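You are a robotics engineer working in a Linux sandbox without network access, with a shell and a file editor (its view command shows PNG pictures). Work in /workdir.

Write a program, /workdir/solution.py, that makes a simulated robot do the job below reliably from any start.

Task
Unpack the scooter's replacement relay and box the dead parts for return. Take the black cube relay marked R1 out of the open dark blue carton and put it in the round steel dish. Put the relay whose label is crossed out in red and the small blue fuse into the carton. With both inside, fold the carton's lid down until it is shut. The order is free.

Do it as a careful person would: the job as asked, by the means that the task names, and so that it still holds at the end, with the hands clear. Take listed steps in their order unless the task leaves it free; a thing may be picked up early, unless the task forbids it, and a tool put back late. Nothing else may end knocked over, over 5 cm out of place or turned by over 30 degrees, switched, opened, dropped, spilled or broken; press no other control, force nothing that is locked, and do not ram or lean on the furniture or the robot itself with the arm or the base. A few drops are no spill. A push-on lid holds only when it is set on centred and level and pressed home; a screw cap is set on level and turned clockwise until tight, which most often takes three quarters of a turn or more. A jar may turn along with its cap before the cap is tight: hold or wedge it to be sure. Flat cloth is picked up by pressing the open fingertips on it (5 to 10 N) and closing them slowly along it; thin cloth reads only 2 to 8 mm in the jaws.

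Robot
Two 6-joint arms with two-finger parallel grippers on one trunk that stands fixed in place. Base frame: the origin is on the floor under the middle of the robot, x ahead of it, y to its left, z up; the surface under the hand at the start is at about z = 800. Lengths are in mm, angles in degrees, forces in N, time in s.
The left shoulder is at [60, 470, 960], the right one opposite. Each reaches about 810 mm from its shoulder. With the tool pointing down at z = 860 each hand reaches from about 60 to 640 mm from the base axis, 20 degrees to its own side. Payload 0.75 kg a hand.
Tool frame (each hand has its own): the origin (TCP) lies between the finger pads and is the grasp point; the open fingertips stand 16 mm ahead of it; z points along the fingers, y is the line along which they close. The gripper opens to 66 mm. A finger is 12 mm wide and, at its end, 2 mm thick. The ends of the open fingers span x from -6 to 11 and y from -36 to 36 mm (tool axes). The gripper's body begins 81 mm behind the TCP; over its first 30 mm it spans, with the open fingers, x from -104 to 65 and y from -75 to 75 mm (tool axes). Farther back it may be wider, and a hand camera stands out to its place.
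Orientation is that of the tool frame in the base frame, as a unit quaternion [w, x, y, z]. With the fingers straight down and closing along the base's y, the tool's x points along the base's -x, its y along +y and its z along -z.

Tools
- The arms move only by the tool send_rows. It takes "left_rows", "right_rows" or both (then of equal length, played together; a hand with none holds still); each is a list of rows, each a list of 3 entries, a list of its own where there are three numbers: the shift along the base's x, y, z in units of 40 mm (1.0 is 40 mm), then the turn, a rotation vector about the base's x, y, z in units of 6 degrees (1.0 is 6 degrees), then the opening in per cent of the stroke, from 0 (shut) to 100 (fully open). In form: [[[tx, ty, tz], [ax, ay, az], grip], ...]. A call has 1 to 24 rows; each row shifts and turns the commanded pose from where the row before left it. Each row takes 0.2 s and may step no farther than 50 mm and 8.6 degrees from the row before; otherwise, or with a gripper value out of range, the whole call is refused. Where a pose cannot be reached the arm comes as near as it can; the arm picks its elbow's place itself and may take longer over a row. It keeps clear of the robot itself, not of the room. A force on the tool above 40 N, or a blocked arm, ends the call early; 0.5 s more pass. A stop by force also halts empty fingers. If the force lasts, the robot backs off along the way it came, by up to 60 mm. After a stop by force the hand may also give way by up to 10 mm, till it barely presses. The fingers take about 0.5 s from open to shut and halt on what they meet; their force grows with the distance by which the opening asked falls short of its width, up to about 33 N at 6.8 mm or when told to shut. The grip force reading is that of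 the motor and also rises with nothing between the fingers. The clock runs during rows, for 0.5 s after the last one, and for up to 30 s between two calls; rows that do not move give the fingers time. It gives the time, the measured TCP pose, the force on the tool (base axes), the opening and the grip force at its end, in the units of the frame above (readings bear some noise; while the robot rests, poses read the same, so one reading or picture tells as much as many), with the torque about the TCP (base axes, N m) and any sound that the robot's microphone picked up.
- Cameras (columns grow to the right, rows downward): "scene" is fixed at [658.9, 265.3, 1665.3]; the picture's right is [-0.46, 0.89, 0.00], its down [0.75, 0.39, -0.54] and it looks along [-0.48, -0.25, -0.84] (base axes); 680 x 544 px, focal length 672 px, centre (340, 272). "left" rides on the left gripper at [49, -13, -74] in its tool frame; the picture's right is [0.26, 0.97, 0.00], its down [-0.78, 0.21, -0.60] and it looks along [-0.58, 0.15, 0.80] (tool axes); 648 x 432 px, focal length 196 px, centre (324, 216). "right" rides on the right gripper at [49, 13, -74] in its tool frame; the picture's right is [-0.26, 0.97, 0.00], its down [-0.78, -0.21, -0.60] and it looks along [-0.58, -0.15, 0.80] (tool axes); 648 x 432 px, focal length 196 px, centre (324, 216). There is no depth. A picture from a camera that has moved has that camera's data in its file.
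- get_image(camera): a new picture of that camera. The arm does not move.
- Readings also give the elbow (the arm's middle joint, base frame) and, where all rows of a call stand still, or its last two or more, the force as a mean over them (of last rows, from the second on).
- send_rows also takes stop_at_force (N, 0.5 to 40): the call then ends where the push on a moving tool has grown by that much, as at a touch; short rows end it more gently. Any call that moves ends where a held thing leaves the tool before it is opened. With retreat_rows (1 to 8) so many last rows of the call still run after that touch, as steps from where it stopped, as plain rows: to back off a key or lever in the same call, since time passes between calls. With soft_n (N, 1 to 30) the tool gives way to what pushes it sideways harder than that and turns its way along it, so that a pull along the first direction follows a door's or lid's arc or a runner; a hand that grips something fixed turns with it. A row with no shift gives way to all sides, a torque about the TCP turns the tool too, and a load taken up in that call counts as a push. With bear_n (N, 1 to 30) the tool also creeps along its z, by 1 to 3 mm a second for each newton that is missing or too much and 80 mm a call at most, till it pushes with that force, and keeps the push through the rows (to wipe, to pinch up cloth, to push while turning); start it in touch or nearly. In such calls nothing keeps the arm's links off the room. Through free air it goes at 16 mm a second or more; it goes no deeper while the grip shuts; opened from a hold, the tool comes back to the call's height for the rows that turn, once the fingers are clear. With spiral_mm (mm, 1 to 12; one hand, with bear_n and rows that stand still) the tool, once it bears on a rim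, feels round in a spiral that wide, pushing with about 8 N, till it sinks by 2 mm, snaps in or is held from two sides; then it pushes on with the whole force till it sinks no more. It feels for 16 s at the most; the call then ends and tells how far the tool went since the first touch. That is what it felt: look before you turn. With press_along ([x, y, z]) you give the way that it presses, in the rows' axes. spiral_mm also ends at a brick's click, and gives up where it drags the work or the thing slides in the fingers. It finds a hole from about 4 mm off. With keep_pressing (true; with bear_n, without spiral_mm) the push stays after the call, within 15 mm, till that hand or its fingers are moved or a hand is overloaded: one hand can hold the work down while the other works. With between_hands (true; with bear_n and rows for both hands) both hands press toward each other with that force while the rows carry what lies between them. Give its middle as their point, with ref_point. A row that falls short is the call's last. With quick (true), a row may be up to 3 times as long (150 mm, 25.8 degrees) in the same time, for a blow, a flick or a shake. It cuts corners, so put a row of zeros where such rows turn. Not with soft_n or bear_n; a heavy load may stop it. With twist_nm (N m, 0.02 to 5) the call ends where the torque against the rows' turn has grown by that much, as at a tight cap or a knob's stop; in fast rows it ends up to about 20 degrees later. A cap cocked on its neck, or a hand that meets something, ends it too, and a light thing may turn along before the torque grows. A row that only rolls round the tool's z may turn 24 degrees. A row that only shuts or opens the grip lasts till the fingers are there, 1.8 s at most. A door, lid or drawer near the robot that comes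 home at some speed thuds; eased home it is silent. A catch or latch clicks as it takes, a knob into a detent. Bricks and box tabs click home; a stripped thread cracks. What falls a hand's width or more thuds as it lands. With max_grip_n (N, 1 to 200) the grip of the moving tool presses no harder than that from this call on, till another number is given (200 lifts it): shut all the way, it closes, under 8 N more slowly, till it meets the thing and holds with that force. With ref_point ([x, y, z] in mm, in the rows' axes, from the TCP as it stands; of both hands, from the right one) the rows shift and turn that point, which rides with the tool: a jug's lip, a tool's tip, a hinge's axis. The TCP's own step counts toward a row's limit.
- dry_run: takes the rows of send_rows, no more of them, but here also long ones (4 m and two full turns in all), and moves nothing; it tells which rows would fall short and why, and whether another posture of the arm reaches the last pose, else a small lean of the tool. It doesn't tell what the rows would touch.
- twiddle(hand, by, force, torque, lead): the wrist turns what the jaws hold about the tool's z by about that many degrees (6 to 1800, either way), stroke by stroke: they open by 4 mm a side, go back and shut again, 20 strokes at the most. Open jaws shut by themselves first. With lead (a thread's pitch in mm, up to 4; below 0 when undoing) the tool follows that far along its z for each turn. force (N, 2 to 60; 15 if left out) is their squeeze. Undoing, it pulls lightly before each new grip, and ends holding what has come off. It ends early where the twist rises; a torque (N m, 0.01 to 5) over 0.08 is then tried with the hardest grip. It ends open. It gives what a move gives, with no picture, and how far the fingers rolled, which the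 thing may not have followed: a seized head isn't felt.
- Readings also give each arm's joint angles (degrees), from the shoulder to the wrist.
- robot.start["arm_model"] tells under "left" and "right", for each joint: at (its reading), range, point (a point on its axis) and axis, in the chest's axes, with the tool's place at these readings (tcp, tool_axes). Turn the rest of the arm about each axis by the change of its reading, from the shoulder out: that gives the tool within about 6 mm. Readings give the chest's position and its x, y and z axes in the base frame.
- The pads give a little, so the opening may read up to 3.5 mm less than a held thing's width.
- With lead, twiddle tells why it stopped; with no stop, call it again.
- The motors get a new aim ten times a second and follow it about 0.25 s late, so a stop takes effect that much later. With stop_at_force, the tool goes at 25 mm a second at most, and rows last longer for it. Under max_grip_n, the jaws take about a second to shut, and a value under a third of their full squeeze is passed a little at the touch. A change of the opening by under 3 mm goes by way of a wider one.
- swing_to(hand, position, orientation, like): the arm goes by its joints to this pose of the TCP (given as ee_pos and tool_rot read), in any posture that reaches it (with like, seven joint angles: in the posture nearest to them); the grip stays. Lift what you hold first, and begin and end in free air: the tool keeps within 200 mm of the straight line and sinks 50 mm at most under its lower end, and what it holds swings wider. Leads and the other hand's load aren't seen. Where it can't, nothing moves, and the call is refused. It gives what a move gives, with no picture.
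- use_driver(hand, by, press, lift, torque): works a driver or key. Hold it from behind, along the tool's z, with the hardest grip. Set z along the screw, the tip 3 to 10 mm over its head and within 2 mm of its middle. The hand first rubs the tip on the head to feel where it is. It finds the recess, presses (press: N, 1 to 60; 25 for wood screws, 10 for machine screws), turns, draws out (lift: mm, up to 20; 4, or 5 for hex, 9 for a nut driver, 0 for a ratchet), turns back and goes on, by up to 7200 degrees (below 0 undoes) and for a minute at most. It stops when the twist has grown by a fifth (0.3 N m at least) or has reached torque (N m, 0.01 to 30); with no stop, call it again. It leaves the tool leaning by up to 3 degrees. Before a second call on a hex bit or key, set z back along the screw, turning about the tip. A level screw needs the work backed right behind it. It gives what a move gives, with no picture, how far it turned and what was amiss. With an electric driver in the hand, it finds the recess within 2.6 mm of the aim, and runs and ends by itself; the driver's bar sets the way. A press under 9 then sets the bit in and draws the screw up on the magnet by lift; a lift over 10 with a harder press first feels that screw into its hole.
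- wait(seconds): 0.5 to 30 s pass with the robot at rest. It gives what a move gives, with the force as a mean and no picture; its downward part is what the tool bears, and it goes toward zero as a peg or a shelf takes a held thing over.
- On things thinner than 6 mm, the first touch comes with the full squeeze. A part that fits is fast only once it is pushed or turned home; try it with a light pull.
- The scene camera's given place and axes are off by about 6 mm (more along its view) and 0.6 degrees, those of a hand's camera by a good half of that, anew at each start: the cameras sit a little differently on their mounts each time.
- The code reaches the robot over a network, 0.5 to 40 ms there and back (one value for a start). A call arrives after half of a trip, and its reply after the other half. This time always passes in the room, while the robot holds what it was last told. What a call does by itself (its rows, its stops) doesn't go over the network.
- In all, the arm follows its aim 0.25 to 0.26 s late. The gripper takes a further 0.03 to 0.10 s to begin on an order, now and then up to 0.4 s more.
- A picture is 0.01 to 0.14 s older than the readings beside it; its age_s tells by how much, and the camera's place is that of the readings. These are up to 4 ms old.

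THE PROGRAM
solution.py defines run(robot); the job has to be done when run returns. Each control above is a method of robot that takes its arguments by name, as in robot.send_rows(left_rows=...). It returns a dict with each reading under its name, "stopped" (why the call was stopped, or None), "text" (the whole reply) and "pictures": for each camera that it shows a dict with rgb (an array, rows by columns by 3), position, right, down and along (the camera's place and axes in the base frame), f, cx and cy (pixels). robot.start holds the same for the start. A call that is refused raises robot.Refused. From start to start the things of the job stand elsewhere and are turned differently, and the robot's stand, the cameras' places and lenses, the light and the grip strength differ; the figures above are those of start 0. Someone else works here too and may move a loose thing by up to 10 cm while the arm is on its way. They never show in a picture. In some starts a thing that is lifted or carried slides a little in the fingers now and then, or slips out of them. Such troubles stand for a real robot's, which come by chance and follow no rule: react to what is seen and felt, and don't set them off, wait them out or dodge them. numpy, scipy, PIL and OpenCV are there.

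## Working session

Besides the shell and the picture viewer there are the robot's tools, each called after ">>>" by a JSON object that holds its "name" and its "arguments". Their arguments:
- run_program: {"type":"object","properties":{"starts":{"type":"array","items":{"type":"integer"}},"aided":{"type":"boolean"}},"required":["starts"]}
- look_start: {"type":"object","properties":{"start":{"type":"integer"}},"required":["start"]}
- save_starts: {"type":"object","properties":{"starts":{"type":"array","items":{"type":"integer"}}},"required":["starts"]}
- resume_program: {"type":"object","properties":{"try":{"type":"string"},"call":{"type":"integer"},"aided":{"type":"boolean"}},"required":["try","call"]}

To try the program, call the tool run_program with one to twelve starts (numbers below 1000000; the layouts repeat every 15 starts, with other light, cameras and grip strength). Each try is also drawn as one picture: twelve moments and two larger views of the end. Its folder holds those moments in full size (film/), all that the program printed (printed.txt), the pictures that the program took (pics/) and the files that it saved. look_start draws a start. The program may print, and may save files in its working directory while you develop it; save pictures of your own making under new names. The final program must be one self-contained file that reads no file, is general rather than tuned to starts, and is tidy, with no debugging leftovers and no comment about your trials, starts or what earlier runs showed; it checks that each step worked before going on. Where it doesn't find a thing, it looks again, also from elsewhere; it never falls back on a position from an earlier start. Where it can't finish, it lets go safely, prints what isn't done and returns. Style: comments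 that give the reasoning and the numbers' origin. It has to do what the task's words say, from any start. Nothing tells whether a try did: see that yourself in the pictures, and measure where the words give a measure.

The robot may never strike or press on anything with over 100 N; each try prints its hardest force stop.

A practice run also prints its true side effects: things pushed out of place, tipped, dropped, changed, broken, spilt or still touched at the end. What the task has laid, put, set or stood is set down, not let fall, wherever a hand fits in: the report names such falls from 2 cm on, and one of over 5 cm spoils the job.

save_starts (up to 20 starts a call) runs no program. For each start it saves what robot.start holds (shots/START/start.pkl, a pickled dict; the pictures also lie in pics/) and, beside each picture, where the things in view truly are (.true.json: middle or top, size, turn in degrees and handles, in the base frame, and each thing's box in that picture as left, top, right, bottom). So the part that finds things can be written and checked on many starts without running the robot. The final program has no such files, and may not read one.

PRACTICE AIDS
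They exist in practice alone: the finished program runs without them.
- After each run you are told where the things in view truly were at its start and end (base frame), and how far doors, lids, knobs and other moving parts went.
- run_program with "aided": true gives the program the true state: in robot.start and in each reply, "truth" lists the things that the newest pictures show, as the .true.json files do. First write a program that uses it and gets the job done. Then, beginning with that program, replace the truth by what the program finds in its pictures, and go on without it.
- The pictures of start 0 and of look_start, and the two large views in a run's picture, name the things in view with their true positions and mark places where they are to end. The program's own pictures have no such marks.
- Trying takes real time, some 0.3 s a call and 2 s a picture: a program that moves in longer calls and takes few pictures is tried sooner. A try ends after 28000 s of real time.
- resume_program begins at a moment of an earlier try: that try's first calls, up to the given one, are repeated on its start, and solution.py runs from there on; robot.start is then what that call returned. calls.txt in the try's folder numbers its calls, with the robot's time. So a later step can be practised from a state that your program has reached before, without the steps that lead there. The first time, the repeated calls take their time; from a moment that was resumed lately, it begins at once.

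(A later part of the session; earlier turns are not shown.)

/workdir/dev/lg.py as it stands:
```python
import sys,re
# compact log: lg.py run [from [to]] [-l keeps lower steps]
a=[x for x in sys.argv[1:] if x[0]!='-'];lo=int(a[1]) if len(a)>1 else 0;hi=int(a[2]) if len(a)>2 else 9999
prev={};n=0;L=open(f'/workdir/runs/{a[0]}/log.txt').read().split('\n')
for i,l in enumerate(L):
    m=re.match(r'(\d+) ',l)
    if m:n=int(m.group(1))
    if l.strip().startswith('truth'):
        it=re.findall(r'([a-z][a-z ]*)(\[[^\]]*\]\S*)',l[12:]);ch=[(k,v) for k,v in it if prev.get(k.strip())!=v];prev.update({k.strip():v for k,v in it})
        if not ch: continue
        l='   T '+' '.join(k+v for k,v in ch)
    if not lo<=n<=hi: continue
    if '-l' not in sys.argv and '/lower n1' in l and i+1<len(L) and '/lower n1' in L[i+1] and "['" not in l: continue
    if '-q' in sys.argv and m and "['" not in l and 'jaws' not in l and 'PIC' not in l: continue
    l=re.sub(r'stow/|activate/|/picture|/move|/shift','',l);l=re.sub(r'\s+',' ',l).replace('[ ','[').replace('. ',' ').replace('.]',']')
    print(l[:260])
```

```bash
cd /workdir && grep -n -B3 -A0 "Setback" runs/011_start0/log.txt | cut -c1-200 | grep -v truth; grep calib.[lr] runs/011_start*/log.txt | grep -v PIC| cut -c6-200; n=$(grep -B1 -m1 Setback runs/011_start22/log.txt | head -1 | cut -d' ' -f1); python dev/lg.py 011_start22 $((n-8)) $((n+6)) -l | cut -c1-160; grep -B4 "Setback: the carton" runs/011_start22/log.txt | grep -v truth | cut -c1-200; python dev/lg.py 011_start16 0 999 | grep -B7 'T.*control' | tail -28 | cut -c1-170
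```

```text
94-72 PIC right stow/activate/calibrate/picture
96-      calib right [ 0.7  0.1  0.1 -2.5  2.3  0.8 -0.1  0.   0.2 -8.5 -0.5  5.1] [-0.2  0.1  0.1 -1.  -1.7 -0.4] [340.9  53.   -0.5  94.1]
97:Setback: the pictures of the carton don't agree.
011_start0/log.txt:      calib left [-0.3 -0.1 -0.3 -1.2  1.5 -5.1 -0.   0.1  0.1  4.1  0.6 -1.3] [-0.2  0.1  0.1 -1.  -1.7 -0.4] [340.8  54.1   0.9  95. ]
011_start0/log.txt:      calib right [ 0.7  0.1  0.1 -2.5  2.3  0.8 -0.1  0.   0.2 -8.5 -0.5  5.1] [-0.2  0.1  0.1 -1.  -1.7 -0.4] [340.9  53.   -0.5  94.1]
011_start0/log.txt:      calib right [-0.2 -0.9  2.  -1.7  0.3  0.1 -0.   0.5  0.1 -6.5 -0.8  5.2] [-0.2  0.1  0.1 -1.  -1.7 -0.4] [340.1  52.3  -0.3  94.4]
011_start16/log.txt:      calib left [ 0.  -0.  -0.4  1.4 -0.2  0.3  0.4 -0.4  0.1 -0.8 -0.  -0.7] [ 0.5 -0.2 -0.6  4.1  0.3  6.7] [339.6  -3.2  -0.2  95.1]
011_start16/log.txt:      calib right [-1.1 -0.9 -0.1  3.8  0.8  1.1  0.1 -0.1 -0.  -0.8 -0.4 -0.5] [ 0.5 -0.2 -0.6  4.1  0.3  6.7] [339.7  -2.7  -0.8  94.8]
011_start21/log.txt:      calib left [ 0.2  0.1 -0.4 -1.7  1.8  1.7  0.3 -0.1  0.2  6.1  1.   1. ] [ 0.1  0.1  0.1 -1.4  2.4 -2.2] [338.1   2.    0.7  95.3]
011_start21/log.txt:      calib right [ 0.8  0.2 -0.  -1.2 -0.6  0.6 -0.1  0.3 -0.1  0.8  3.3 -2.9] [ 0.1  0.1  0.1 -1.4  2.4 -2.2] [338.2   2.    0.6  95.4]
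011_start22/log.txt:      calib left [-0.2 -0.2 -0.1  0.7  0.7  1.6  0.3 -0.2 -0.1  4.9  3.4 -4.5] [-0.1  0.   0.5 -0.2 -5.1  1.6] [337.1  49.1   0.3  95.8]
011_start22/log.txt:      calib right [ 0.1 -1.   0.5  1.6 -0.7  5.8 -0.3 -0.5 -0.2 -2.3 -0.1  2.7] [-0.1  0.   0.5 -0.1 -5.1  1.6] [337.2  49.8  -0.5  95.4]
011_start25/log.txt:      calib left [-1.2  0.2 -0.8  3.5  2.1 -1.8 -0.2 -0.3 -0.  -1.3 -0.6  2.2] [-0.5  0.1  0.2 -0.7 -4.6  2.9] [337.   47.5   0.1  95.1]
011_start25/log.txt:      calib right [ 0.9 -0.4  0.3 -1.6 -0.2 -0.6 -0.1 -0.2 -0.4  3.1 -1.7 -2.6] [-0.5  0.1  0.2 -0.7 -4.6  2.9] [337.   47.6  -0.3  95.7]
011_start8/log.txt:      calib left [ 1.1  0.1 -0.1 -3.6 -1.8 -4.1  0.2  0.5 -0.2  2.3 -1.6 -2.9] [-0.1 -0.4 -0.4  6.  -2.1  2.8] [396.7  51.8   0.3  95.4]
011_start8/log.txt:      calib right [ 0.  -0.  -0.1  0.7 -2.6  0.9  0.4  0.1 -0.2  3.4  2.1 -1.4] [-0.1 -0.4 -0.4  6.  -2.1  2.8] [396.9  52.1   0.1  95.4]
101 t102 r put n1 d[0.1 0.2 8.8] p[317.9 24.8 931.3] h0 F[8.4, 17.8, -0.9] w18.2 g32.9 r573 
102 t103 r put n1 d[1.8 0.9 8.7] p[319 26.6 938 ] h0 F[6.7, 14.2, -4.1] w18.2 g32.9 r573 
103 t104 r put/lower n1 d[0.4 -0.5 -10 ] p[318.7 26.6 930.1] h0 F[14.1, 31.7, 2.6] w18.2 g32.8 r570 
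104 t104 r put/lower n1 d[0.6 -0.5 -10 ] p[319.2 26 920.8] h0 F[13.0, 28.3, 2.3] w18.2 g33.4 r566 
105 t105 r put/lower n1 d[0.3 -0.1 -10 ] p[319.9 25.6 914.8] h-0 F[10.4, 21.7, 1.6] w18.2 g32.7 r564 
106 t106 r put/lower n1 d[0 0 -10] p[319.9 25.2 907.1] h-1 F[10.0, 22.1, 1.9] w18.2 g33.6 r561 
107 t106 r put/lower n1 d[-0.1 0.3 -10 ] p[320.4 26.3 903.5] h-1 F[4.9, 11.4, 2.4] w18.2 g33.1 r559 
108 t107 r put/lower n1 d[0 0 -10] p[321.7 27.9 901.3] h-0 F[5.1, 8.2, 5.6] w18.2 g33.0 r558 
109 t108 r put/lower n1 d[0 0 21.2] p[319.8 23.4 906.1] h-0 F[-5.6, -13.6, -6.6] w18.2 g32.9 r560 
Setback: the blue fuse did not touch down where it should.
110 t109 r recover/rise n2 d[0 0 38.9] p[320.5 25.4 942.1] h0 F[-4.5, -10.4, -7.4] w18.2 g33.0 r573 
111 PIC scene put/scene
 T blown f[332 25 928]-89.0/96
112 t110 r put/travel n1 d[-0.7 0.4 -2.1] p[320.9 27 944.1] h0 F[8.5, 18.8, 2.6] w18.2 g33.2 r574 
113 PIC right put/look
 T blown f[333 27 929]-89.0/96
 seen dish [347 287.5 800 ] carton [336.3 48.6 -0.8 97.7] (52, 0)
114 t111 r put n1 d[-1 -2.2 -4.1] p[319.1 25 934.8] h-0 F[13.7, 29.6, 3.5] w18.2 g32.9 r571 
115 t112 r put n1 d[0.8 -0.2 5.2] p[317.8 23.6 936 ] h-0 F[-0.7, -1.5, -7.0] w18.2 g32.7 r572 
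145 PIC right stow/pick/see/look/picture
146 PIC scene stow/pick/see/look/track_carton/scene
Setback: the carton is not where it was.
1 t3 l park/travel n12 d[-48.3 197.9 -59 ] p[219.2 310.5 1075.9] h90 F[7.8, -9.5, 6.4] w66.0 g0.0 r391 
2 t6 r park/travel n12 d[-45.5 -192.7 -59.5] p[219.6 -309.4 1072.1] h-90 F[5.9, 7.8, 5.9] w66.0 g0.1 r389 
3 PIC left calibrate
 T relay[340 0 824]-90.0/0 steel d[339 273 812]136.0/0 crossed[296 -262 820]140.0/0 blown f[297 -180 802]-90.0/87 control[340 0 836]-90.0/0 carton [422 0 949]95.0/
--
98 t99 r put n1 d[-7.5 5.8 -10.5] p[323.2 -13.2 941.2] h0 F[-10.1, -19.3, -3.4] w18.2 g33.2 r558 
117 t113 r put/lower n1 d[0 0 -2.5] p[322.6 -14.2 822.9] h-0 F[-4.7, -5.9, 11.5] w18.2 g33.0 r530 
118 t114 r put/lower n1 d[0 0 11.9] p[322 -14.9 822.9] h-0 F[1.5, 3.2, 0.1] w18.2 g32.8 r530 
119 t115 r put/jaws n1 d[0 0 0] p[321.6 -16.2 822.9] h-0 F[-0.6, -3.5, 1.8] w35.2 g0.1 r530 
120 t116 r put/rise n6 d[0 0 122.1] p[320.3 -17.4 925.9] h1 F[-0.9, 0.5, -7.4] w35.2 g0.0 r557 
121 t117 r put/rise n1 d[0 0 19.1] p[321.3 -16.6 945 ] h1 F[-0.8, -0.4, -7.1] w35.2 g0.0 r564 
122 PIC right put/look
 T blown f[331 -21 806]-88.0/87 control[338 -10 836]-90.0/0 carton [420 -10 949]95.1/
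--
193 t197 r shut_lid/lower n1 d[0 0 -2.5] p[285.5 -76.7 890.8] h-1 F[1.8, -1.0, 9.6] w0.0 g26.3 r368 
194 t197 r shut_lid/lower n1 d[0 0 10.9] p[284.8 -77.4 890.8] h-1 F[0.9, 0.9, -1.6] w0.0 g25.7 r370 
195 t198 r shut_lid/rise n3 d[0 0 54.2] p[279.6 -79.9 934.3] h0 F[0.2, 0.0, -8.6] w0.0 g26.3 r385 
196 t199 r shut_lid/rise n1 d[0 0 10.7] p[279.1 -79.5 945.2] h0 F[-0.7, 0.4, -8.4] w0.0 g26.2 r390 
197 t203 r shut_lid/park/travel n16 d[-59.1 -230.5 124.8] p[212.3 -303.4 1076.5] h-86 F[-0.3, 2.5, -7.5] w66.0 g0.1 r394 
198 t204 r shut_lid/park/travel n1 d[7.7 -6.6 -6.5] p[220.6 -310 1073.9] h-90 F[6.6, 7.2, 5.0] w66.0 g0.0 r387 
199 PIC right shut_lid
 T crossed[342 13 824]-134.0/0 blown f[329 -23 806]-88.0/87 control[336 -13 836]-90.0/0 carton [336 -13 874]-0.0/
```

```bash
cd /workdir && cat dev/build.sh && wc -l src/*.py && cat src/a_head.py src/b_vision.py
```

```text
#!/bin/bash
cd /workdir; cat src/*.py > core.py
  155 src/a_head.py
  432 src/b_vision.py
  166 src/c_arm.py
  119 src/d_plan.py
  325 src/e_job.py
 1197 total
"""Unpack relay R1 into the steel dish, box the crossed-out relay and the fuse, shut the carton.

The arms' readings are several degrees off, so each arm first calibrates itself by looking at the
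carton and at its own fingers.  Everything is then found in pictures, looked at again just before
the hand gets there, and set down by touch.  Lengths are in mm, angles in degrees, forces in N.
"""
import functools
import itertools
from collections import namedtuple

import cv2
import numpy as np
from scipy.ndimage import map_coordinates
from scipy.optimize import least_squares
from scipy.spatial.transform import Rotation

TABLE = 800.0                        # height of the bench top
AREA = ((200, 640), (-440, 480))     # the part of the bench that the hands can work on (x, y)

# Sizes of the things of the job.
CARTON_HALF = (75.0, 95.0, 36.5)     # 150 deep, 190 wide, 73 high; the hinge is on the far side
CARTON_WALL, CARTON_FLOOR, LID_HEIGHT, LID_LENGTH = 3.0, 4.0, 74.0, 150.0
LID_OPEN = 95.0                      # a first guess of the open lid's angle; it is then measured
DISH_RADIUS, DISH_HEIGHT, DISH_FLOOR = 51.0, 23.0, 3.0
RELAY_HALF = np.array([14.25, 15.25, 14.0])   # the black body ...
RELAY_PINS = 11.0                             # ... and the pins that it stands on
FUSE_SIZE = (19.0, 12.0, 5.0)                 # the blue body, lying flat, without its blades

NEW_RELAY, DEAD_RELAY, FUSE = "relay R1", "crossed-out relay", "blue fuse"
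UP = np.array([0.0, 0.0, 1.0])

STROKE = 66.0
TIP = np.array([3.0, 0.0, 16.5])     # the middle between the fingers' ends, in the tool frame
OPENING = {NEW_RELAY: 46.0, DEAD_RELAY: 46.0, FUSE: 35.0}   # 8 mm to spare on each side
WIDTH = {NEW_RELAY: 28.5, DEAD_RELAY: 28.5, FUSE: 18.0}     # as the jaws read it; the pads give 1 mm
TRAVEL_HEIGHT = TABLE + 140          # a carried relay's pins then clear the carton's rim by 30 mm


# ---------------------------------------------------------------------------------- geometry

def rot(vector):
    """Rotation matrix of a rotation vector in degrees."""
    return cv2.Rodrigues(np.radians(np.asarray(vector, float)))[0]


def rotvec(matrix):
    return np.degrees(Rotation.from_matrix(matrix).as_rotvec())


def unit(v):
    return v / np.maximum(np.linalg.norm(v, axis=-1, keepdims=True), 1e-9)


def wrap(angle, period=360.0):
    return (angle + period / 2) % period - period / 2


def ramp(value, zero, one):
    """A soft threshold: 0 at `zero`, 1 at `one`."""
    return np.clip((value - zero) / (one - zero), 0.0, 1.0)


def grid(*axes):
    """All combinations of the axes' values, one to a row."""
    return np.stack(np.meshgrid(*axes, indexing="ij"), -1).reshape(-1, len(axes)).astype(float)


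def span(half, step):
    return np.arange(-half, half + step / 2, step)


def lay_out(points, poses):
    """The points (n, 3) turned about z and shifted for each pose (x, y, yaw): (poses, n, 3)."""
    c, s = np.cos(np.radians(poses[:, 2:3])), np.sin(np.radians(poses[:, 2:3]))
    x, y, z = points.T
    return np.stack([poses[:, 0:1] + c * x - s * y, poses[:, 1:2] + s * x + c * y, z + 0 * c], -1)


@functools.lru_cache(None)
def box_edges(half, step):
    """Points along the edges of a box round the origin, and the edges' directions there."""
    points, directions = [], []
    for k in range(3):
        n = int(2 * half[k] / step)
        for a, b in itertools.product((-1, 1), repeat=2):
            edge = np.c_[(np.arange(n) + 0.5) / max(n, 1) * 2 - 1, np.full(n, a), np.full(n, b)]
            points.append(np.roll(edge, k, axis=1) * half)
            directions.append(np.tile(np.eye(3)[k], (n, 1)))
    return np.concatenate(points), np.concatenate(directions)


class Box(namedtuple("Box", "middle axes half")):
    @classmethod
    def between(cls, low, high):
        low, high = np.array(low, float), np.array(high, float)
        return cls((low + high) / 2, np.eye(3), tuple((high - low) / 2))

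    def distance(self, points):
        out = np.maximum(np.abs((points - self.middle) @ self.axes) - self.half, 0)
        return np.sqrt(out ** 2 @ np.ones(3))

    def hit_by(self, origin, rays):
        start, way = (origin - self.middle) @ self.axes, rays @ self.axes + 1e-12
        a, b = (-start - self.half) / way, (-start + self.half) / way
        return np.maximum(a, b).min(-1) > np.maximum(np.minimum(a, b).max(-1), 0)

    def edges(self, step):
        points, directions = box_edges(self.half, step)
        return self.middle + points @ self.axes.T, directions @ self.axes.T


class Carton(namedtuple("Carton", "x y yaw lid")):
    """The carton's place; its own x points to the hinge, and `lid` is 0 when shut."""

    def at(self, x, y, z):
        return np.array([self.x, self.y, TABLE]) + rot(self.yaw * UP) @ (x, y, z)

    def local(self, point):
        return (np.asarray(point) - self.at(0, 0, 0)) @ rot(self.yaw * UP)

    def holds(self, point):
        return bool(np.all(np.abs(self.local(point)[:2]) < CARTON_HALF[:2]))

    def lid_box(self):
        axes = rot(self.yaw * UP) @ rot([0, self.lid, 0])
        hinge = self.at(CARTON_HALF[0], 0, LID_HEIGHT)
        return Box(hinge - axes[:, 0] * LID_LENGTH / 2, axes, (LID_LENGTH / 2, CARTON_HALF[1], 1.0))

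    def outside(self):
        """The carton as a picture shows it: one block and the lid."""
        return [Box(self.at(0, 0, CARTON_HALF[2]), rot(self.yaw * UP), CARTON_HALF), self.lid_box()]

    def walls(self):
        (a, b, h), t, axes = CARTON_HALF, CARTON_WALL / 2, rot(self.yaw * UP)
        return ([Box(self.at(s * (a - t), 0, h), axes, (t, b, h)) for s in (-1, 1)]
                + [Box(self.at(0, s * (b - t), h), axes, (a, t, h)) for s in (-1, 1)]
                + [self.lid_box()])

    def edges(self, step=6):
        return [np.concatenate(part) for part in zip(*(box.edges(step) for box in self.outside()))]


class Thing(namedtuple("Thing", "name foot yaw posture score")):
    """A relay or the fuse: `foot` is the point of its support under the middle of its body."""

    @property
    def height(self):
        return FUSE_SIZE[2] if self.name == FUSE else relay_height(self.posture)

    def box(self):
        # 22 mm covers the body and, on any side, most of the pins or blades.
        half = 17.0 if self.posture == "upright" else 10.0 if self.name == FUSE else 22.0
        return Box(self.foot + UP * self.height / 2, rot(self.yaw * UP), (half, half, self.height / 2))


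# ---------------------------------------------------------------------------------- pictures

class View:
    """A picture with its camera.  Colours are taken relative to the bench's wood, which is in
    every picture; that takes out the camera's brightness and colour cast."""

    def __init__(self, picture):
        self.given_place = np.array(picture["position"], float)
        self.given_axes = Rotation.from_matrix(
            np.c_[picture["right"], picture["down"], picture["along"]]).as_matrix()
        self.place, self.axes = self.given_place, self.given_axes
        self.f = picture["f"]
        self.centre = np.array([picture["cx"], picture["cy"]]) - 0.5
        # The 6 grey levels keep the grain of dark parts out of the colour ratios.
        log = np.log(cv2.GaussianBlur(np.asarray(picture["rgb"], np.float32), (0, 0), 0.6) + 6)
        r, g, b = log.transpose(2, 0, 1)
        brown = ((r - b > 0.12) & (r - g > 0.02) & (r - g < 0.45) & (g - b > 0.04)
                 & (g > np.log(70)) & (r < np.log(252)))   # neither in deep shade nor overexposed
        log -= np.median(log[brown], 0) if brown.sum() > 500 else np.log([200, 170, 145])
        # light: 0 on wood, under -1 on the carton and the fingers.
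        # blue: 0 on wood, 0.4 on grey or black, 0.6 to 1 on the carton, over 1 on the fuse.
        self.light, self.blue = log.mean(2), log[..., 2] - log[..., 0]
        self.rgb = np.exp(log)
        self.wood = (ramp(np.abs(self.blue), 0.28, 0.18) * ramp(self.light, -1.2, -0.9)
                     * ramp(np.abs(log[..., 0] - log[..., 1]), 0.14, 0.08))
        self.card = ramp(self.blue, 0.52, 0.68) * ramp(self.light, -0.4, -0.7)
        # In the shade the carton's walls are too dark to have a colour, and the lid may gleam.
        shade = ramp(self.light, -1.0, -1.3) * ramp(self.blue, 0.25, 0.35)
        self.maybe_card = np.max([self.card, shade, ramp(self.blue, 0.7, 0.85)], 0)

    def correct(self, error):
        """Apply a fixed camera's error: a turn and a shift."""
        self.axes, self.place = rot(error[:3]) @ self.given_axes, self.given_place + error[3:]

    def project(self, points):
        q = (points - self.place) @ self.axes
        return q[..., :2] / np.maximum(q[..., 2:], 1e-3) * self.f + self.centre

    def rays(self, pixels):
        flat = (pixels - self.centre) / self.f
        return np.concatenate([flat, np.ones_like(flat[..., :1])], -1) @ self.axes.T

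    def on_level(self, pixels, z):
        """Where the pixels' rays meet the level plane at height z."""
        rays = self.rays(pixels)
        return self.place + rays * (z - self.place[2]) / np.minimum(rays[..., 2:], -1e-3)

    def shows(self, pixels, margin=2):
        return np.all((pixels > margin) & (pixels < 2 * self.centre - margin), -1)

    def grain(self, point):
        """The size of a pixel at that point, in mm."""
        return np.maximum((point - self.place) @ self.axes[:, 2], 30.0) / self.f

    def normals(self, points, directions):
        """The points' pixels, and there the unit vectors across the lines through them."""
        pixels = self.project(points)
        along = unit(self.project(points + directions) - pixels)
        return pixels, np.c_[along[:, 1], -along[:, 0]]

    def find_edges(self, pixels, normals, inside, reach):
        """Search up to `reach` pixels along each normal for the step from a dark thing, where the
        map `inside` is 1, out to something bright.  Gives which were found, and where."""
        steps = span(reach + 4, 0.5)
        line = pixels[:, None] + normals[:, None] * steps[:, None]
        light, inner = sample(self.light, line), sample(inside, line)
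        outer = ramp(light, -1.0, -0.7) * ramp(sample(self.blue, line), 0.6, 0.4)
        # The two sides are judged 3 and 4 px from the step, beyond the blur; the slope over 2 px.
        slope = np.exp(light[:, 10:-6]) - np.exp(light[:, 6:-10])
        steps = steps[8:-8]
        score = (np.minimum(inner[:, :-16], inner[:, 2:-14]) * np.minimum(outer[:, 16:], outer[:, 14:-2])
                 * slope * np.exp(-0.5 * (steps / reach) ** 2))
        rows, best = np.arange(len(pixels)), score[:, 1:-1].argmax(1) + 1
        a, b, c = (slope[rows, best + k] for k in (-1, 0, 1))
        peak = steps[best] + 0.5 * np.clip(0.5 * (a - c) / np.minimum(a - 2 * b + c, -1e-6), -1, 1)
        return score[rows, best] > 0.08, pixels + normals * peak[:, None]


class HandView(View):
    """A hand camera's picture, with the arm's readings at that moment."""

    def __init__(self, picture, reading):
        super().__init__(picture)
        self.reading = reading
        self.maybe_card = self.card   # the fingers are as dark as the shaded walls
        self.correct(np.zeros(12))

    def correct(self, error):
        """Apply an arm's error: six joint offsets, then the camera's turn and shift on the hand."""
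        r = self.reading
        self.tcp, self.tool = r.corrected(error)
        self.axes = self.tool @ rot(error[6:9]) @ r.tool.T @ self.given_axes
        self.place = self.tcp + self.tool @ (r.tool.T @ (self.given_place - r.tcp) + error[9:])

    def finger_edges(self):
        points, directions = finger_outline(round(self.reading.width))
        return self.tcp + points @ self.tool.T, directions @ self.tool.T


def sample(image, pixels):
    """The image's values at the pixels, 0 outside it."""
    if image.ndim == 3:
        return np.stack([sample(image[..., k], pixels) for k in range(image.shape[2])], -1)
    return map_coordinates(image, [pixels[..., 1], pixels[..., 0]], order=1)


@functools.lru_cache(None)
def finger_outline(width):
    """Points on the edges of the fingers that the hand's camera sees against the bench, and their
    directions (tool frame): the back edge, the tip and the outer front edge.  The corners were
    triangulated from hand pictures at several openings."""
    points, directions = [], []
    for a, b, n in (((-25.5, 6.7, -50), (-1.6, 0.1, 16.5), 16), ((-1.6, 0.1, 16.5), (7.9, 0.1, 16.5), 5),
                    ((7.9, 3.2, 16.5), (19.7, 26.6, -40), 16)):
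        line = np.linspace(a, b, n + 2)[1:-1] + (0, width / 2, 0)
        for side in (1, -1):
            points.append(line * (1, side, 1))
            directions.append(np.tile(unit(np.subtract(b, a)) * (side, 1, side), (n, 1)))
    return np.concatenate(points), np.concatenate(directions)


# ---------------------------------------------------------------------------------- the carton

def carton_outline(view, carton):
    """Which of the carton's edge points lie on its outline in this view; their pixels, the outward
    normals, and the margin (px) within which the outline has nothing else beside it."""
    points, directions = carton.edges()
    pixels, normals = view.normals(points, directions)
    margin = np.maximum(6 / view.grain(points), 4)[:, None]   # 6 mm: twice the wall's thickness
    covered = lambda off: np.any([box.hit_by(view.place, view.rays(pixels + off * normals))
                                  for box in carton.outside()], 0)
    ahead = covered(0.3)
    index = np.flatnonzero((ahead != covered(-0.3)) & (ahead == covered(margin)) & (ahead != covered(-margin))
                           & view.shows(pixels, 5))
    return index, pixels[index], np.where(ahead[:, None], -normals, normals)[index], margin[index]


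def match_carton(view, carton, reach):
    """Pairs the carton's outline with edges in the picture: indices, normals and found pixels."""
    index, pixels, normals, _ = carton_outline(view, carton)
    found, targets = view.find_edges(pixels, normals, view.maybe_card, reach)
    return index[found], normals[found], targets[found]


def match_fingers(view, reach):
    pixels, normals = view.normals(*view.finger_edges())
    found, targets = view.find_edges(pixels, normals, (view.light < -0.8) * (1 - view.card), reach)
    return np.flatnonzero(found), normals[found], targets[found]


def edge_errors(view, points, match):
    index, normals, targets = match
    return ((view.project(points[index]) - targets) * normals).sum(1)


def carton_support(view, carton):
    """How many outline points speak for this place of the carton, and how many against it: wood
    inside the outline or card outside it.  Hidden ones count for neither."""
    _, pixels, normals, margin = carton_outline(view, carton)
    inner, outer = pixels - margin * normals, pixels + margin * normals
    against = (sample(view.wood, inner) > 0.5) | (sample(view.card, outer) > 0.8)
    bright = (sample(view.light, outer) > -0.8) | (sample(view.wood, outer) > 0.5)
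    support = (sample(view.maybe_card, inner) > 0.5) & bright & ~against
    return int(support.sum()), int(against.sum())


def carton_fits(views, carton, least=25):
    counts = np.array([carton_support(view, carton) for view in views])
    return counts[:, 0].sum() >= least and bool(np.all(counts[:, 1] <= 6 + 0.15 * counts[:, 0]))


def guess_carton(views, lid):
    """Search the bench for the place at which the carton's edges all fall on dark blue.  Of the
    best few, the one wins whose outline is best borne out."""
    points = Carton(0, 0, 0, lid).edges(18)[0]
    points[:, :2] *= 0.95   # a little inside the outline, so that a coarse step still scores
    maps = [cv2.GaussianBlur((view.card + view.maybe_card) / 2 - view.wood, (0, 0), 2) for view in views]

    def ranked(poses):
        laid = lay_out(points, poses)
        return poses[np.argsort(-sum(sample(m, view.project(laid)).sum(1) for m, view in zip(maps, views)))]

    poses, guesses = ranked(grid(np.arange(240, 580, 12), span(300, 12), span(40, 10))), []
    for _ in range(4):
        guesses.append(Carton(*ranked(poses[0] + grid(span(12, 4), span(12, 4), span(6, 3)))[0], lid))
        poses = poses[np.linalg.norm(poses - poses[0], axis=1) > 25]
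    merit = lambda view, guess: np.subtract(*carton_support(view, fit_carton([view], guess, (16, 6))))
    return max(guesses, key=lambda guess: sum(merit(view, guess) for view in views))


def fit_carton(views, carton, reaches=(16, 8, 4, 3)):
    """Refine the carton's place and lid angle in views whose cameras are known."""
    start = np.array(carton)
    for reach in reaches:
        matches = [match_carton(view, carton, reach) for view in views]

        def errors(x):
            points = Carton(*x).edges()[0]
            return np.concatenate([edge_errors(view, points, m) for view, m in zip(views, matches)]
                                  + [(x - start) / (10, 10, 4, 4)])

        carton = Carton(*least_squares(errors, carton, loss="cauchy", f_scale=max(reach / 6, 0.7)).x)
    return carton


def calibrate(scene, views, carton, scene_error=None):
    """Fit the carton's place, the scene camera's error and one arm's error to the outlines of the
    carton and the fingers.  Gives the three, and leaves the views corrected.  A scene error that is
    known already is kept, so that both arms get the same coordinates."""
    # How far each may be off: the carton's guess; the scene camera (0.6 degrees, 6 mm); the joints
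    # (the wrist's most); the hand camera (a good half of the scene camera's).
    spread = np.r_[30, 30, 8, 10, [0.6] * 3, [6] * 3, 1, 1, 1.5, 3, 3, 4, [0.35] * 3, [4] * 3]
    x = start = np.r_[carton, np.zeros(18)]
    if scene_error is not None:
        start[4:10], spread[4:10] = scene_error, spread[4:10] / 100

    def apply(x):
        scene.correct(x[4:10])
        for view in views:
            view.correct(x[10:])
        return Carton(*x[:4])

    for reach in (36, 28, 16, 8, 4, 3):   # 6 degrees of error are some 30 px
        carton = apply(x)
        outlines = [match_carton(view, carton, reach) for view in [scene] + views]
        fingers = [match_fingers(view, min(reach, 16)) for view in views]

        def errors(x):
            points = apply(x).edges()[0]
            return np.concatenate(
                [edge_errors(view, points, m) for view, m in zip([scene] + views, outlines)]
                + [edge_errors(view, view.finger_edges()[0], m) for view, m in zip(views, fingers)])

        def weighed(x):
            # Stray edges count for little (Cauchy's loss), the bounds above in full.
            e, scale = errors(x), max(reach / 6, 0.7)
            return np.r_[np.sign(e) * scale * np.sqrt(np.log1p((e / scale) ** 2)), 2 * (x - start) / spread]

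        x = least_squares(weighed, x, x_scale=spread, max_nfev=12).x
    return apply(x), x[4:10], x[10:]


# ---------------------------------------------------------------------------------- the dish

def find_dish(view):
    """The foot of the steel dish's middle, or None: a grey disc of the rim's size with wood round
    it.  Part of it may be hidden or outside the picture, but none of it may be wood."""
    steel = ramp(np.abs(view.blue - 0.4), 0.26, 0.16) * ramp(view.light, -1.3, -0.9)
    turn = np.radians(np.arange(0, 360, 10))
    ring = lambda r: np.c_[r * np.cos(turn), r * np.sin(turn), np.full(len(turn), TABLE + DISH_HEIGHT)]

    def best(places, slack):
        look = lambda image, r: sample(image, view.project(ring(r) + places[:, None] * (1, 1, 0)))
        rim = look(steel, DISH_RADIUS - slack) * look(view.wood, DISH_RADIUS + slack) * look(steel, 38)
        score = rim.mean(1) - look(view.wood, DISH_RADIUS - slack).mean(1) - 2 * look(view.wood, 25).mean(1)
        return places[score.argmax()], score.max()

    place, score = best(grid(*(np.arange(*ends, 6) for ends in AREA), [TABLE]), 7)
    place, _ = best(place + grid(span(9, 1.5), span(9, 1.5), [0]), 2.5)
    return place if score > 0.33 else None


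# ---------------------------------------------------------------------------------- the fuse

def find_fuse(view, floor_at):
    """Bright blue patches of the fuse's size that lie alone, the best first.  The blue wire is too
    long, and the blue parts of the tester and the battery don't lie on wood or card."""
    strength = (view.rgb[..., 2] - view.rgb[..., 0]) * ramp(view.blue, 0.65, 0.85)
    count, labels, stats, middles = cv2.connectedComponentsWithStats((strength > 0.42).astype(np.uint8))
    found = []
    for k in np.flatnonzero(stats[1:, cv2.CC_STAT_AREA] >= 12) + 1:
        floor = floor_at(view.on_level(middles[k], TABLE))
        rows, columns = np.nonzero(labels == k)
        # Half of the patch's full strength marks its true border, however blurred it is.
        core = strength[rows, columns] > 0.5 * np.percentile(strength[rows, columns], 90)
        pixels = np.c_[columns, rows][core].astype(float)
        points = view.on_level(pixels, floor + FUSE_SIZE[2] / 2)
        middle = points.mean(0)
        if not (view.shows(pixels).all() and in_area(middle)):
            continue
        spread, axes = np.linalg.eigh(np.cov(points[:, :2].T))
        short, long = np.sqrt(12 * np.maximum(spread, 1e-6))   # a strip of length l has variance l^2 / 12
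        turn = np.radians(np.arange(0, 360, 15))
        around = view.project(middle + 24 * np.c_[np.cos(turn), np.sin(turn), 0 * turn])
        alone = sample(view.wood if floor == TABLE else view.light < -0.5, around).mean()
        # Seen aslant, its sides add up to 4 mm to the top's outline.
        misfit = np.hypot((long - FUSE_SIZE[0] - 1.5) / 6, (short - FUSE_SIZE[1] - 1.5) / 5.5)
        score = np.exp(-misfit ** 2) * ramp(alone, 0.15, 0.5)
        if score > 0.35:
            yaw = np.degrees(np.arctan2(axes[1, 0], axes[0, 0]))   # its x runs along the short side
            found.append(Thing(FUSE, np.r_[middle[:2], floor], yaw, "flat", score))
    return sorted(found, key=lambda thing: -thing.score)


def in_area(point):
    return all(low < value < high for value, (low, high) in zip(point, AREA))


# ---------------------------------------------------------------------------------- the relays

@functools.lru_cache(None)
def label(name, face):
    """The print on a relay's top or side, at 4 px a mm round the face's middle, as two channels:
    white ink and red ink.  The boxes (left, top, right, bottom in mm) were measured in pictures."""
    ink = np.zeros((176, 176, 2), np.float32)
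    pixel = lambda *mm: tuple(int(round(88 + 4 * v)) for v in mm)

    def write(text, box, weight):
        sheet = np.zeros((100, 400), np.uint8)
        cv2.putText(sheet, text, (20, 75), cv2.FONT_HERSHEY_SIMPLEX, 2, 255, weight)
        x, y, w, h = cv2.boundingRect(sheet)
        left, top, right, bottom = pixel(*box)
        ink[top:bottom, left:right, 0] = cv2.resize(
            sheet[y:y + h, x:x + w], (right - left, bottom - top), interpolation=cv2.INTER_AREA) / 255

    def cross(top, bottom, weight):
        for side in (-1, 1):
            cv2.line(ink, pixel(10.2 * side, top), pixel(-10.2 * side, bottom), (0.15, 0.9), weight)

    number = "R1" if name == NEW_RELAY else "R3"
    if face == "top":
        write("RELAY", (-10.3, -11.6, 10.3, -7.1), 9)
        write("12V 40A", (-10.3, -4.4, 10.3, -0.6), 6)
        write(number, (-5.2, 7.1, 5.2, 13.1), 10)
        cv2.rectangle(ink, pixel(-9.4, 1.7), pixel(-2.0, 5.3), (0.8, 0), 2)
        cv2.polylines(ink, [np.array([pixel(0, 5.3), pixel(3, 5.3), pixel(8, 1.3)])], False, (0.8, 0), 2)
        if name == DEAD_RELAY:
            cross(-12.5, 6.0, 10)
    else:   # reads upright when the pins point up
        write(number, (-8.2, -7.4, 8.2, 3.1), 10)
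        write("12V 40A", (-9.8, 6.9, 9.8, 10.4), 5)
        if name == DEAD_RELAY:
            cross(4.2, 10.6, 8)
    return ink


def blurred_label(name, face, blur):
    return cv2.GaussianBlur(label(name, face), (0, 0), 4 * blur)


# The body's attitude for each way of resting; a lying relay's pins point along its own -x.
POSTURES = {"upright": np.eye(3), "lying": rot([0, 90, 0]), "inverted": rot([180, 0, 0])}


def relay_height(posture):
    """Height of the body's upper face over the support."""
    return {"upright": 2 * RELAY_HALF[2] + RELAY_PINS, "lying": RELAY_HALF[:2].sum(),
            "inverted": 2 * RELAY_HALF[2]}[posture]


def relay_faces(posture, floor):
    """The printed faces of a relay at the origin: kind, middle, and the print's right and down."""
    turn = POSTURES[posture]
    middle = UP * (floor + relay_height(posture) - RELAY_HALF[2])
    faces = [("side", middle + turn @ (normal * RELAY_HALF), turn @ np.cross(normal, UP), turn @ UP)
             for normal in np.array([[1.0, 0, 0], [0, 1, 0], [-1, 0, 0], [0, -1, 0]])]
    if posture == "upright":   # on a lying relay the top's print may be turned any of four ways
        faces.append(("top", middle + UP * RELAY_HALF[2], np.array([1.0, 0, 0]), np.array([0, -1.0, 0])))
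    return faces


def ink_of(view, blur):
    """The picture as white ink and red ink; grey has 0.85 of the wood's ratio of red to green."""
    red, green = view.rgb[..., 0] / 0.85, view.rgb[..., 1]
    return cv2.GaussianBlur(np.dstack([green, red - green]), (0, 0), max(blur, 0.3))


def fit_relay(view, name, posture, pose, floor):
    """Move a relay's pose (x, y, yaw) till its labels agree best with the picture.  The score is
    their correlation, each face weighted by the area that it shows."""
    grain = view.grain(np.r_[pose[:2], floor + 30])
    spots = grid(span(12.8, 1.6), span(12.8, 1.6))
    # Glare lays a ramp of brightness over a face: only what is left beyond a plane is compared.
    plane = np.linalg.qr(np.c_[spots, np.ones(len(spots))])[0]
    detail = lambda values: values - plane @ (plane.T @ values)
    for step, blur in ((2.0, 1.4), (1.0, 1.0), (0.4, 0.6)):
        ink = ink_of(view, blur / grain)
        poses = pose + grid(span(2 * step, step), span(2 * step, step), span(6 * step, 3 * step))
        total, areas = 0.0, 0.0
        for face, middle, right, down in relay_faces(posture, floor):
            here, outside = lay_out(np.array([middle, middle + np.cross(down, right)]), pose[None])[0]
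            area = (outside - here) @ unit(view.place - here)
            if area < 0.25:
                continue
            points = middle + spots[:, :1] * right + spots[:, 1:] * down
            seen = sample(ink, view.project(lay_out(points, poses)))
            drawn = sample(blurred_label(name, face, np.hypot(blur, 0.9 * grain)), 87.5 + 4 * spots)
            seen, drawn = detail(seen), detail(drawn)
            # The added 0.02 of contrast keeps mere grain from correlating.
            size = np.sqrt(((seen ** 2).sum((1, 2)) + len(spots) * 0.02 ** 2) * (drawn ** 2).sum())
            total, areas = total + area ** 2 * (seen * drawn).sum((1, 2)) / size, areas + area ** 2
        score = total / max(areas, 0.3) + np.zeros(len(poses))
        pose = poses[score.argmax()]
    return Thing(name, np.r_[pose[:2], floor], pose[2], posture, score.max())


def find_relay(view, name, floor_at, area=AREA):
    """Relays with this one's label, the best first.  The picture is laid flat at the height of a
    relay's upper face and searched for that face's print at every turn."""
    xs, ys = (np.arange(*ends, 1.5) for ends in area)
    spots = grid(span(15, 1.5), span(15, 1.5))
    disc = (np.hypot(*spots.T) < 14.3).astype(np.float32).reshape(21, 21)
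    grain = 1.2 * (view.place[2] - TABLE - 35) / view.f   # mm a pixel, for a view a little aslant
    ink = ink_of(view, 1.2 / grain)
    sweep = lambda image, kernel: cv2.filter2D(image, -1, kernel, borderType=cv2.BORDER_REPLICATE)
    found = []
    for posture in ("upright",):
        face, middle, right, down = max(relay_faces(posture, TABLE + 2), key=lambda f: f[1][2])
        pixels = view.project(grid(xs, ys, middle[2:])).reshape(len(xs), len(ys), 2)
        flat = sample(ink, pixels)
        spread = (sweep(flat ** 2, disc) - sweep(flat, disc) ** 2 / disc.sum()).sum(2)
        spread = np.sqrt(np.maximum(spread, 0) + disc.sum() * 0.03 ** 2)
        print_ = blurred_label(name, face, np.hypot(1.2, 0.9 * grain))
        yaws, scores = np.arange(0, 360, 15), []
        for yaw in yaws:
            axes = rot(yaw * UP) @ np.c_[right, down]
            drawn = sample(print_, 87.5 + 4 * spots @ axes[:2]).reshape(21, 21, 2)
            drawn = (drawn - drawn[disc > 0].mean(0)) * disc[..., None]
            scores.append(sum(sweep(flat[..., k], drawn[..., k]) for k in (0, 1)) / np.linalg.norm(drawn))
        # A label has no wood in it.
        bare = ramp(sweep(sample(view.wood, pixels), disc) / disc.sum(), 0.55, 0.3)
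        score, turn = np.max(scores, 0) / spread * bare * view.shows(pixels), np.argmax(scores, 0)
        for _ in range(4):
            i, j = np.unravel_index(score.argmax(), score.shape)
            if score[i, j] < 0.45:
                break
            place = np.array([xs[i], ys[j], TABLE])
            found.append(fit_relay(view, name, posture, np.r_[place[:2], yaws[turn[i, j]]], floor_at(place)))
            score[max(i - 6, 0):i + 7, max(j - 6, 0):j + 7] = 0
    return sorted((thing for thing in found if thing.score > 0.76), key=lambda thing: -thing.score)
```

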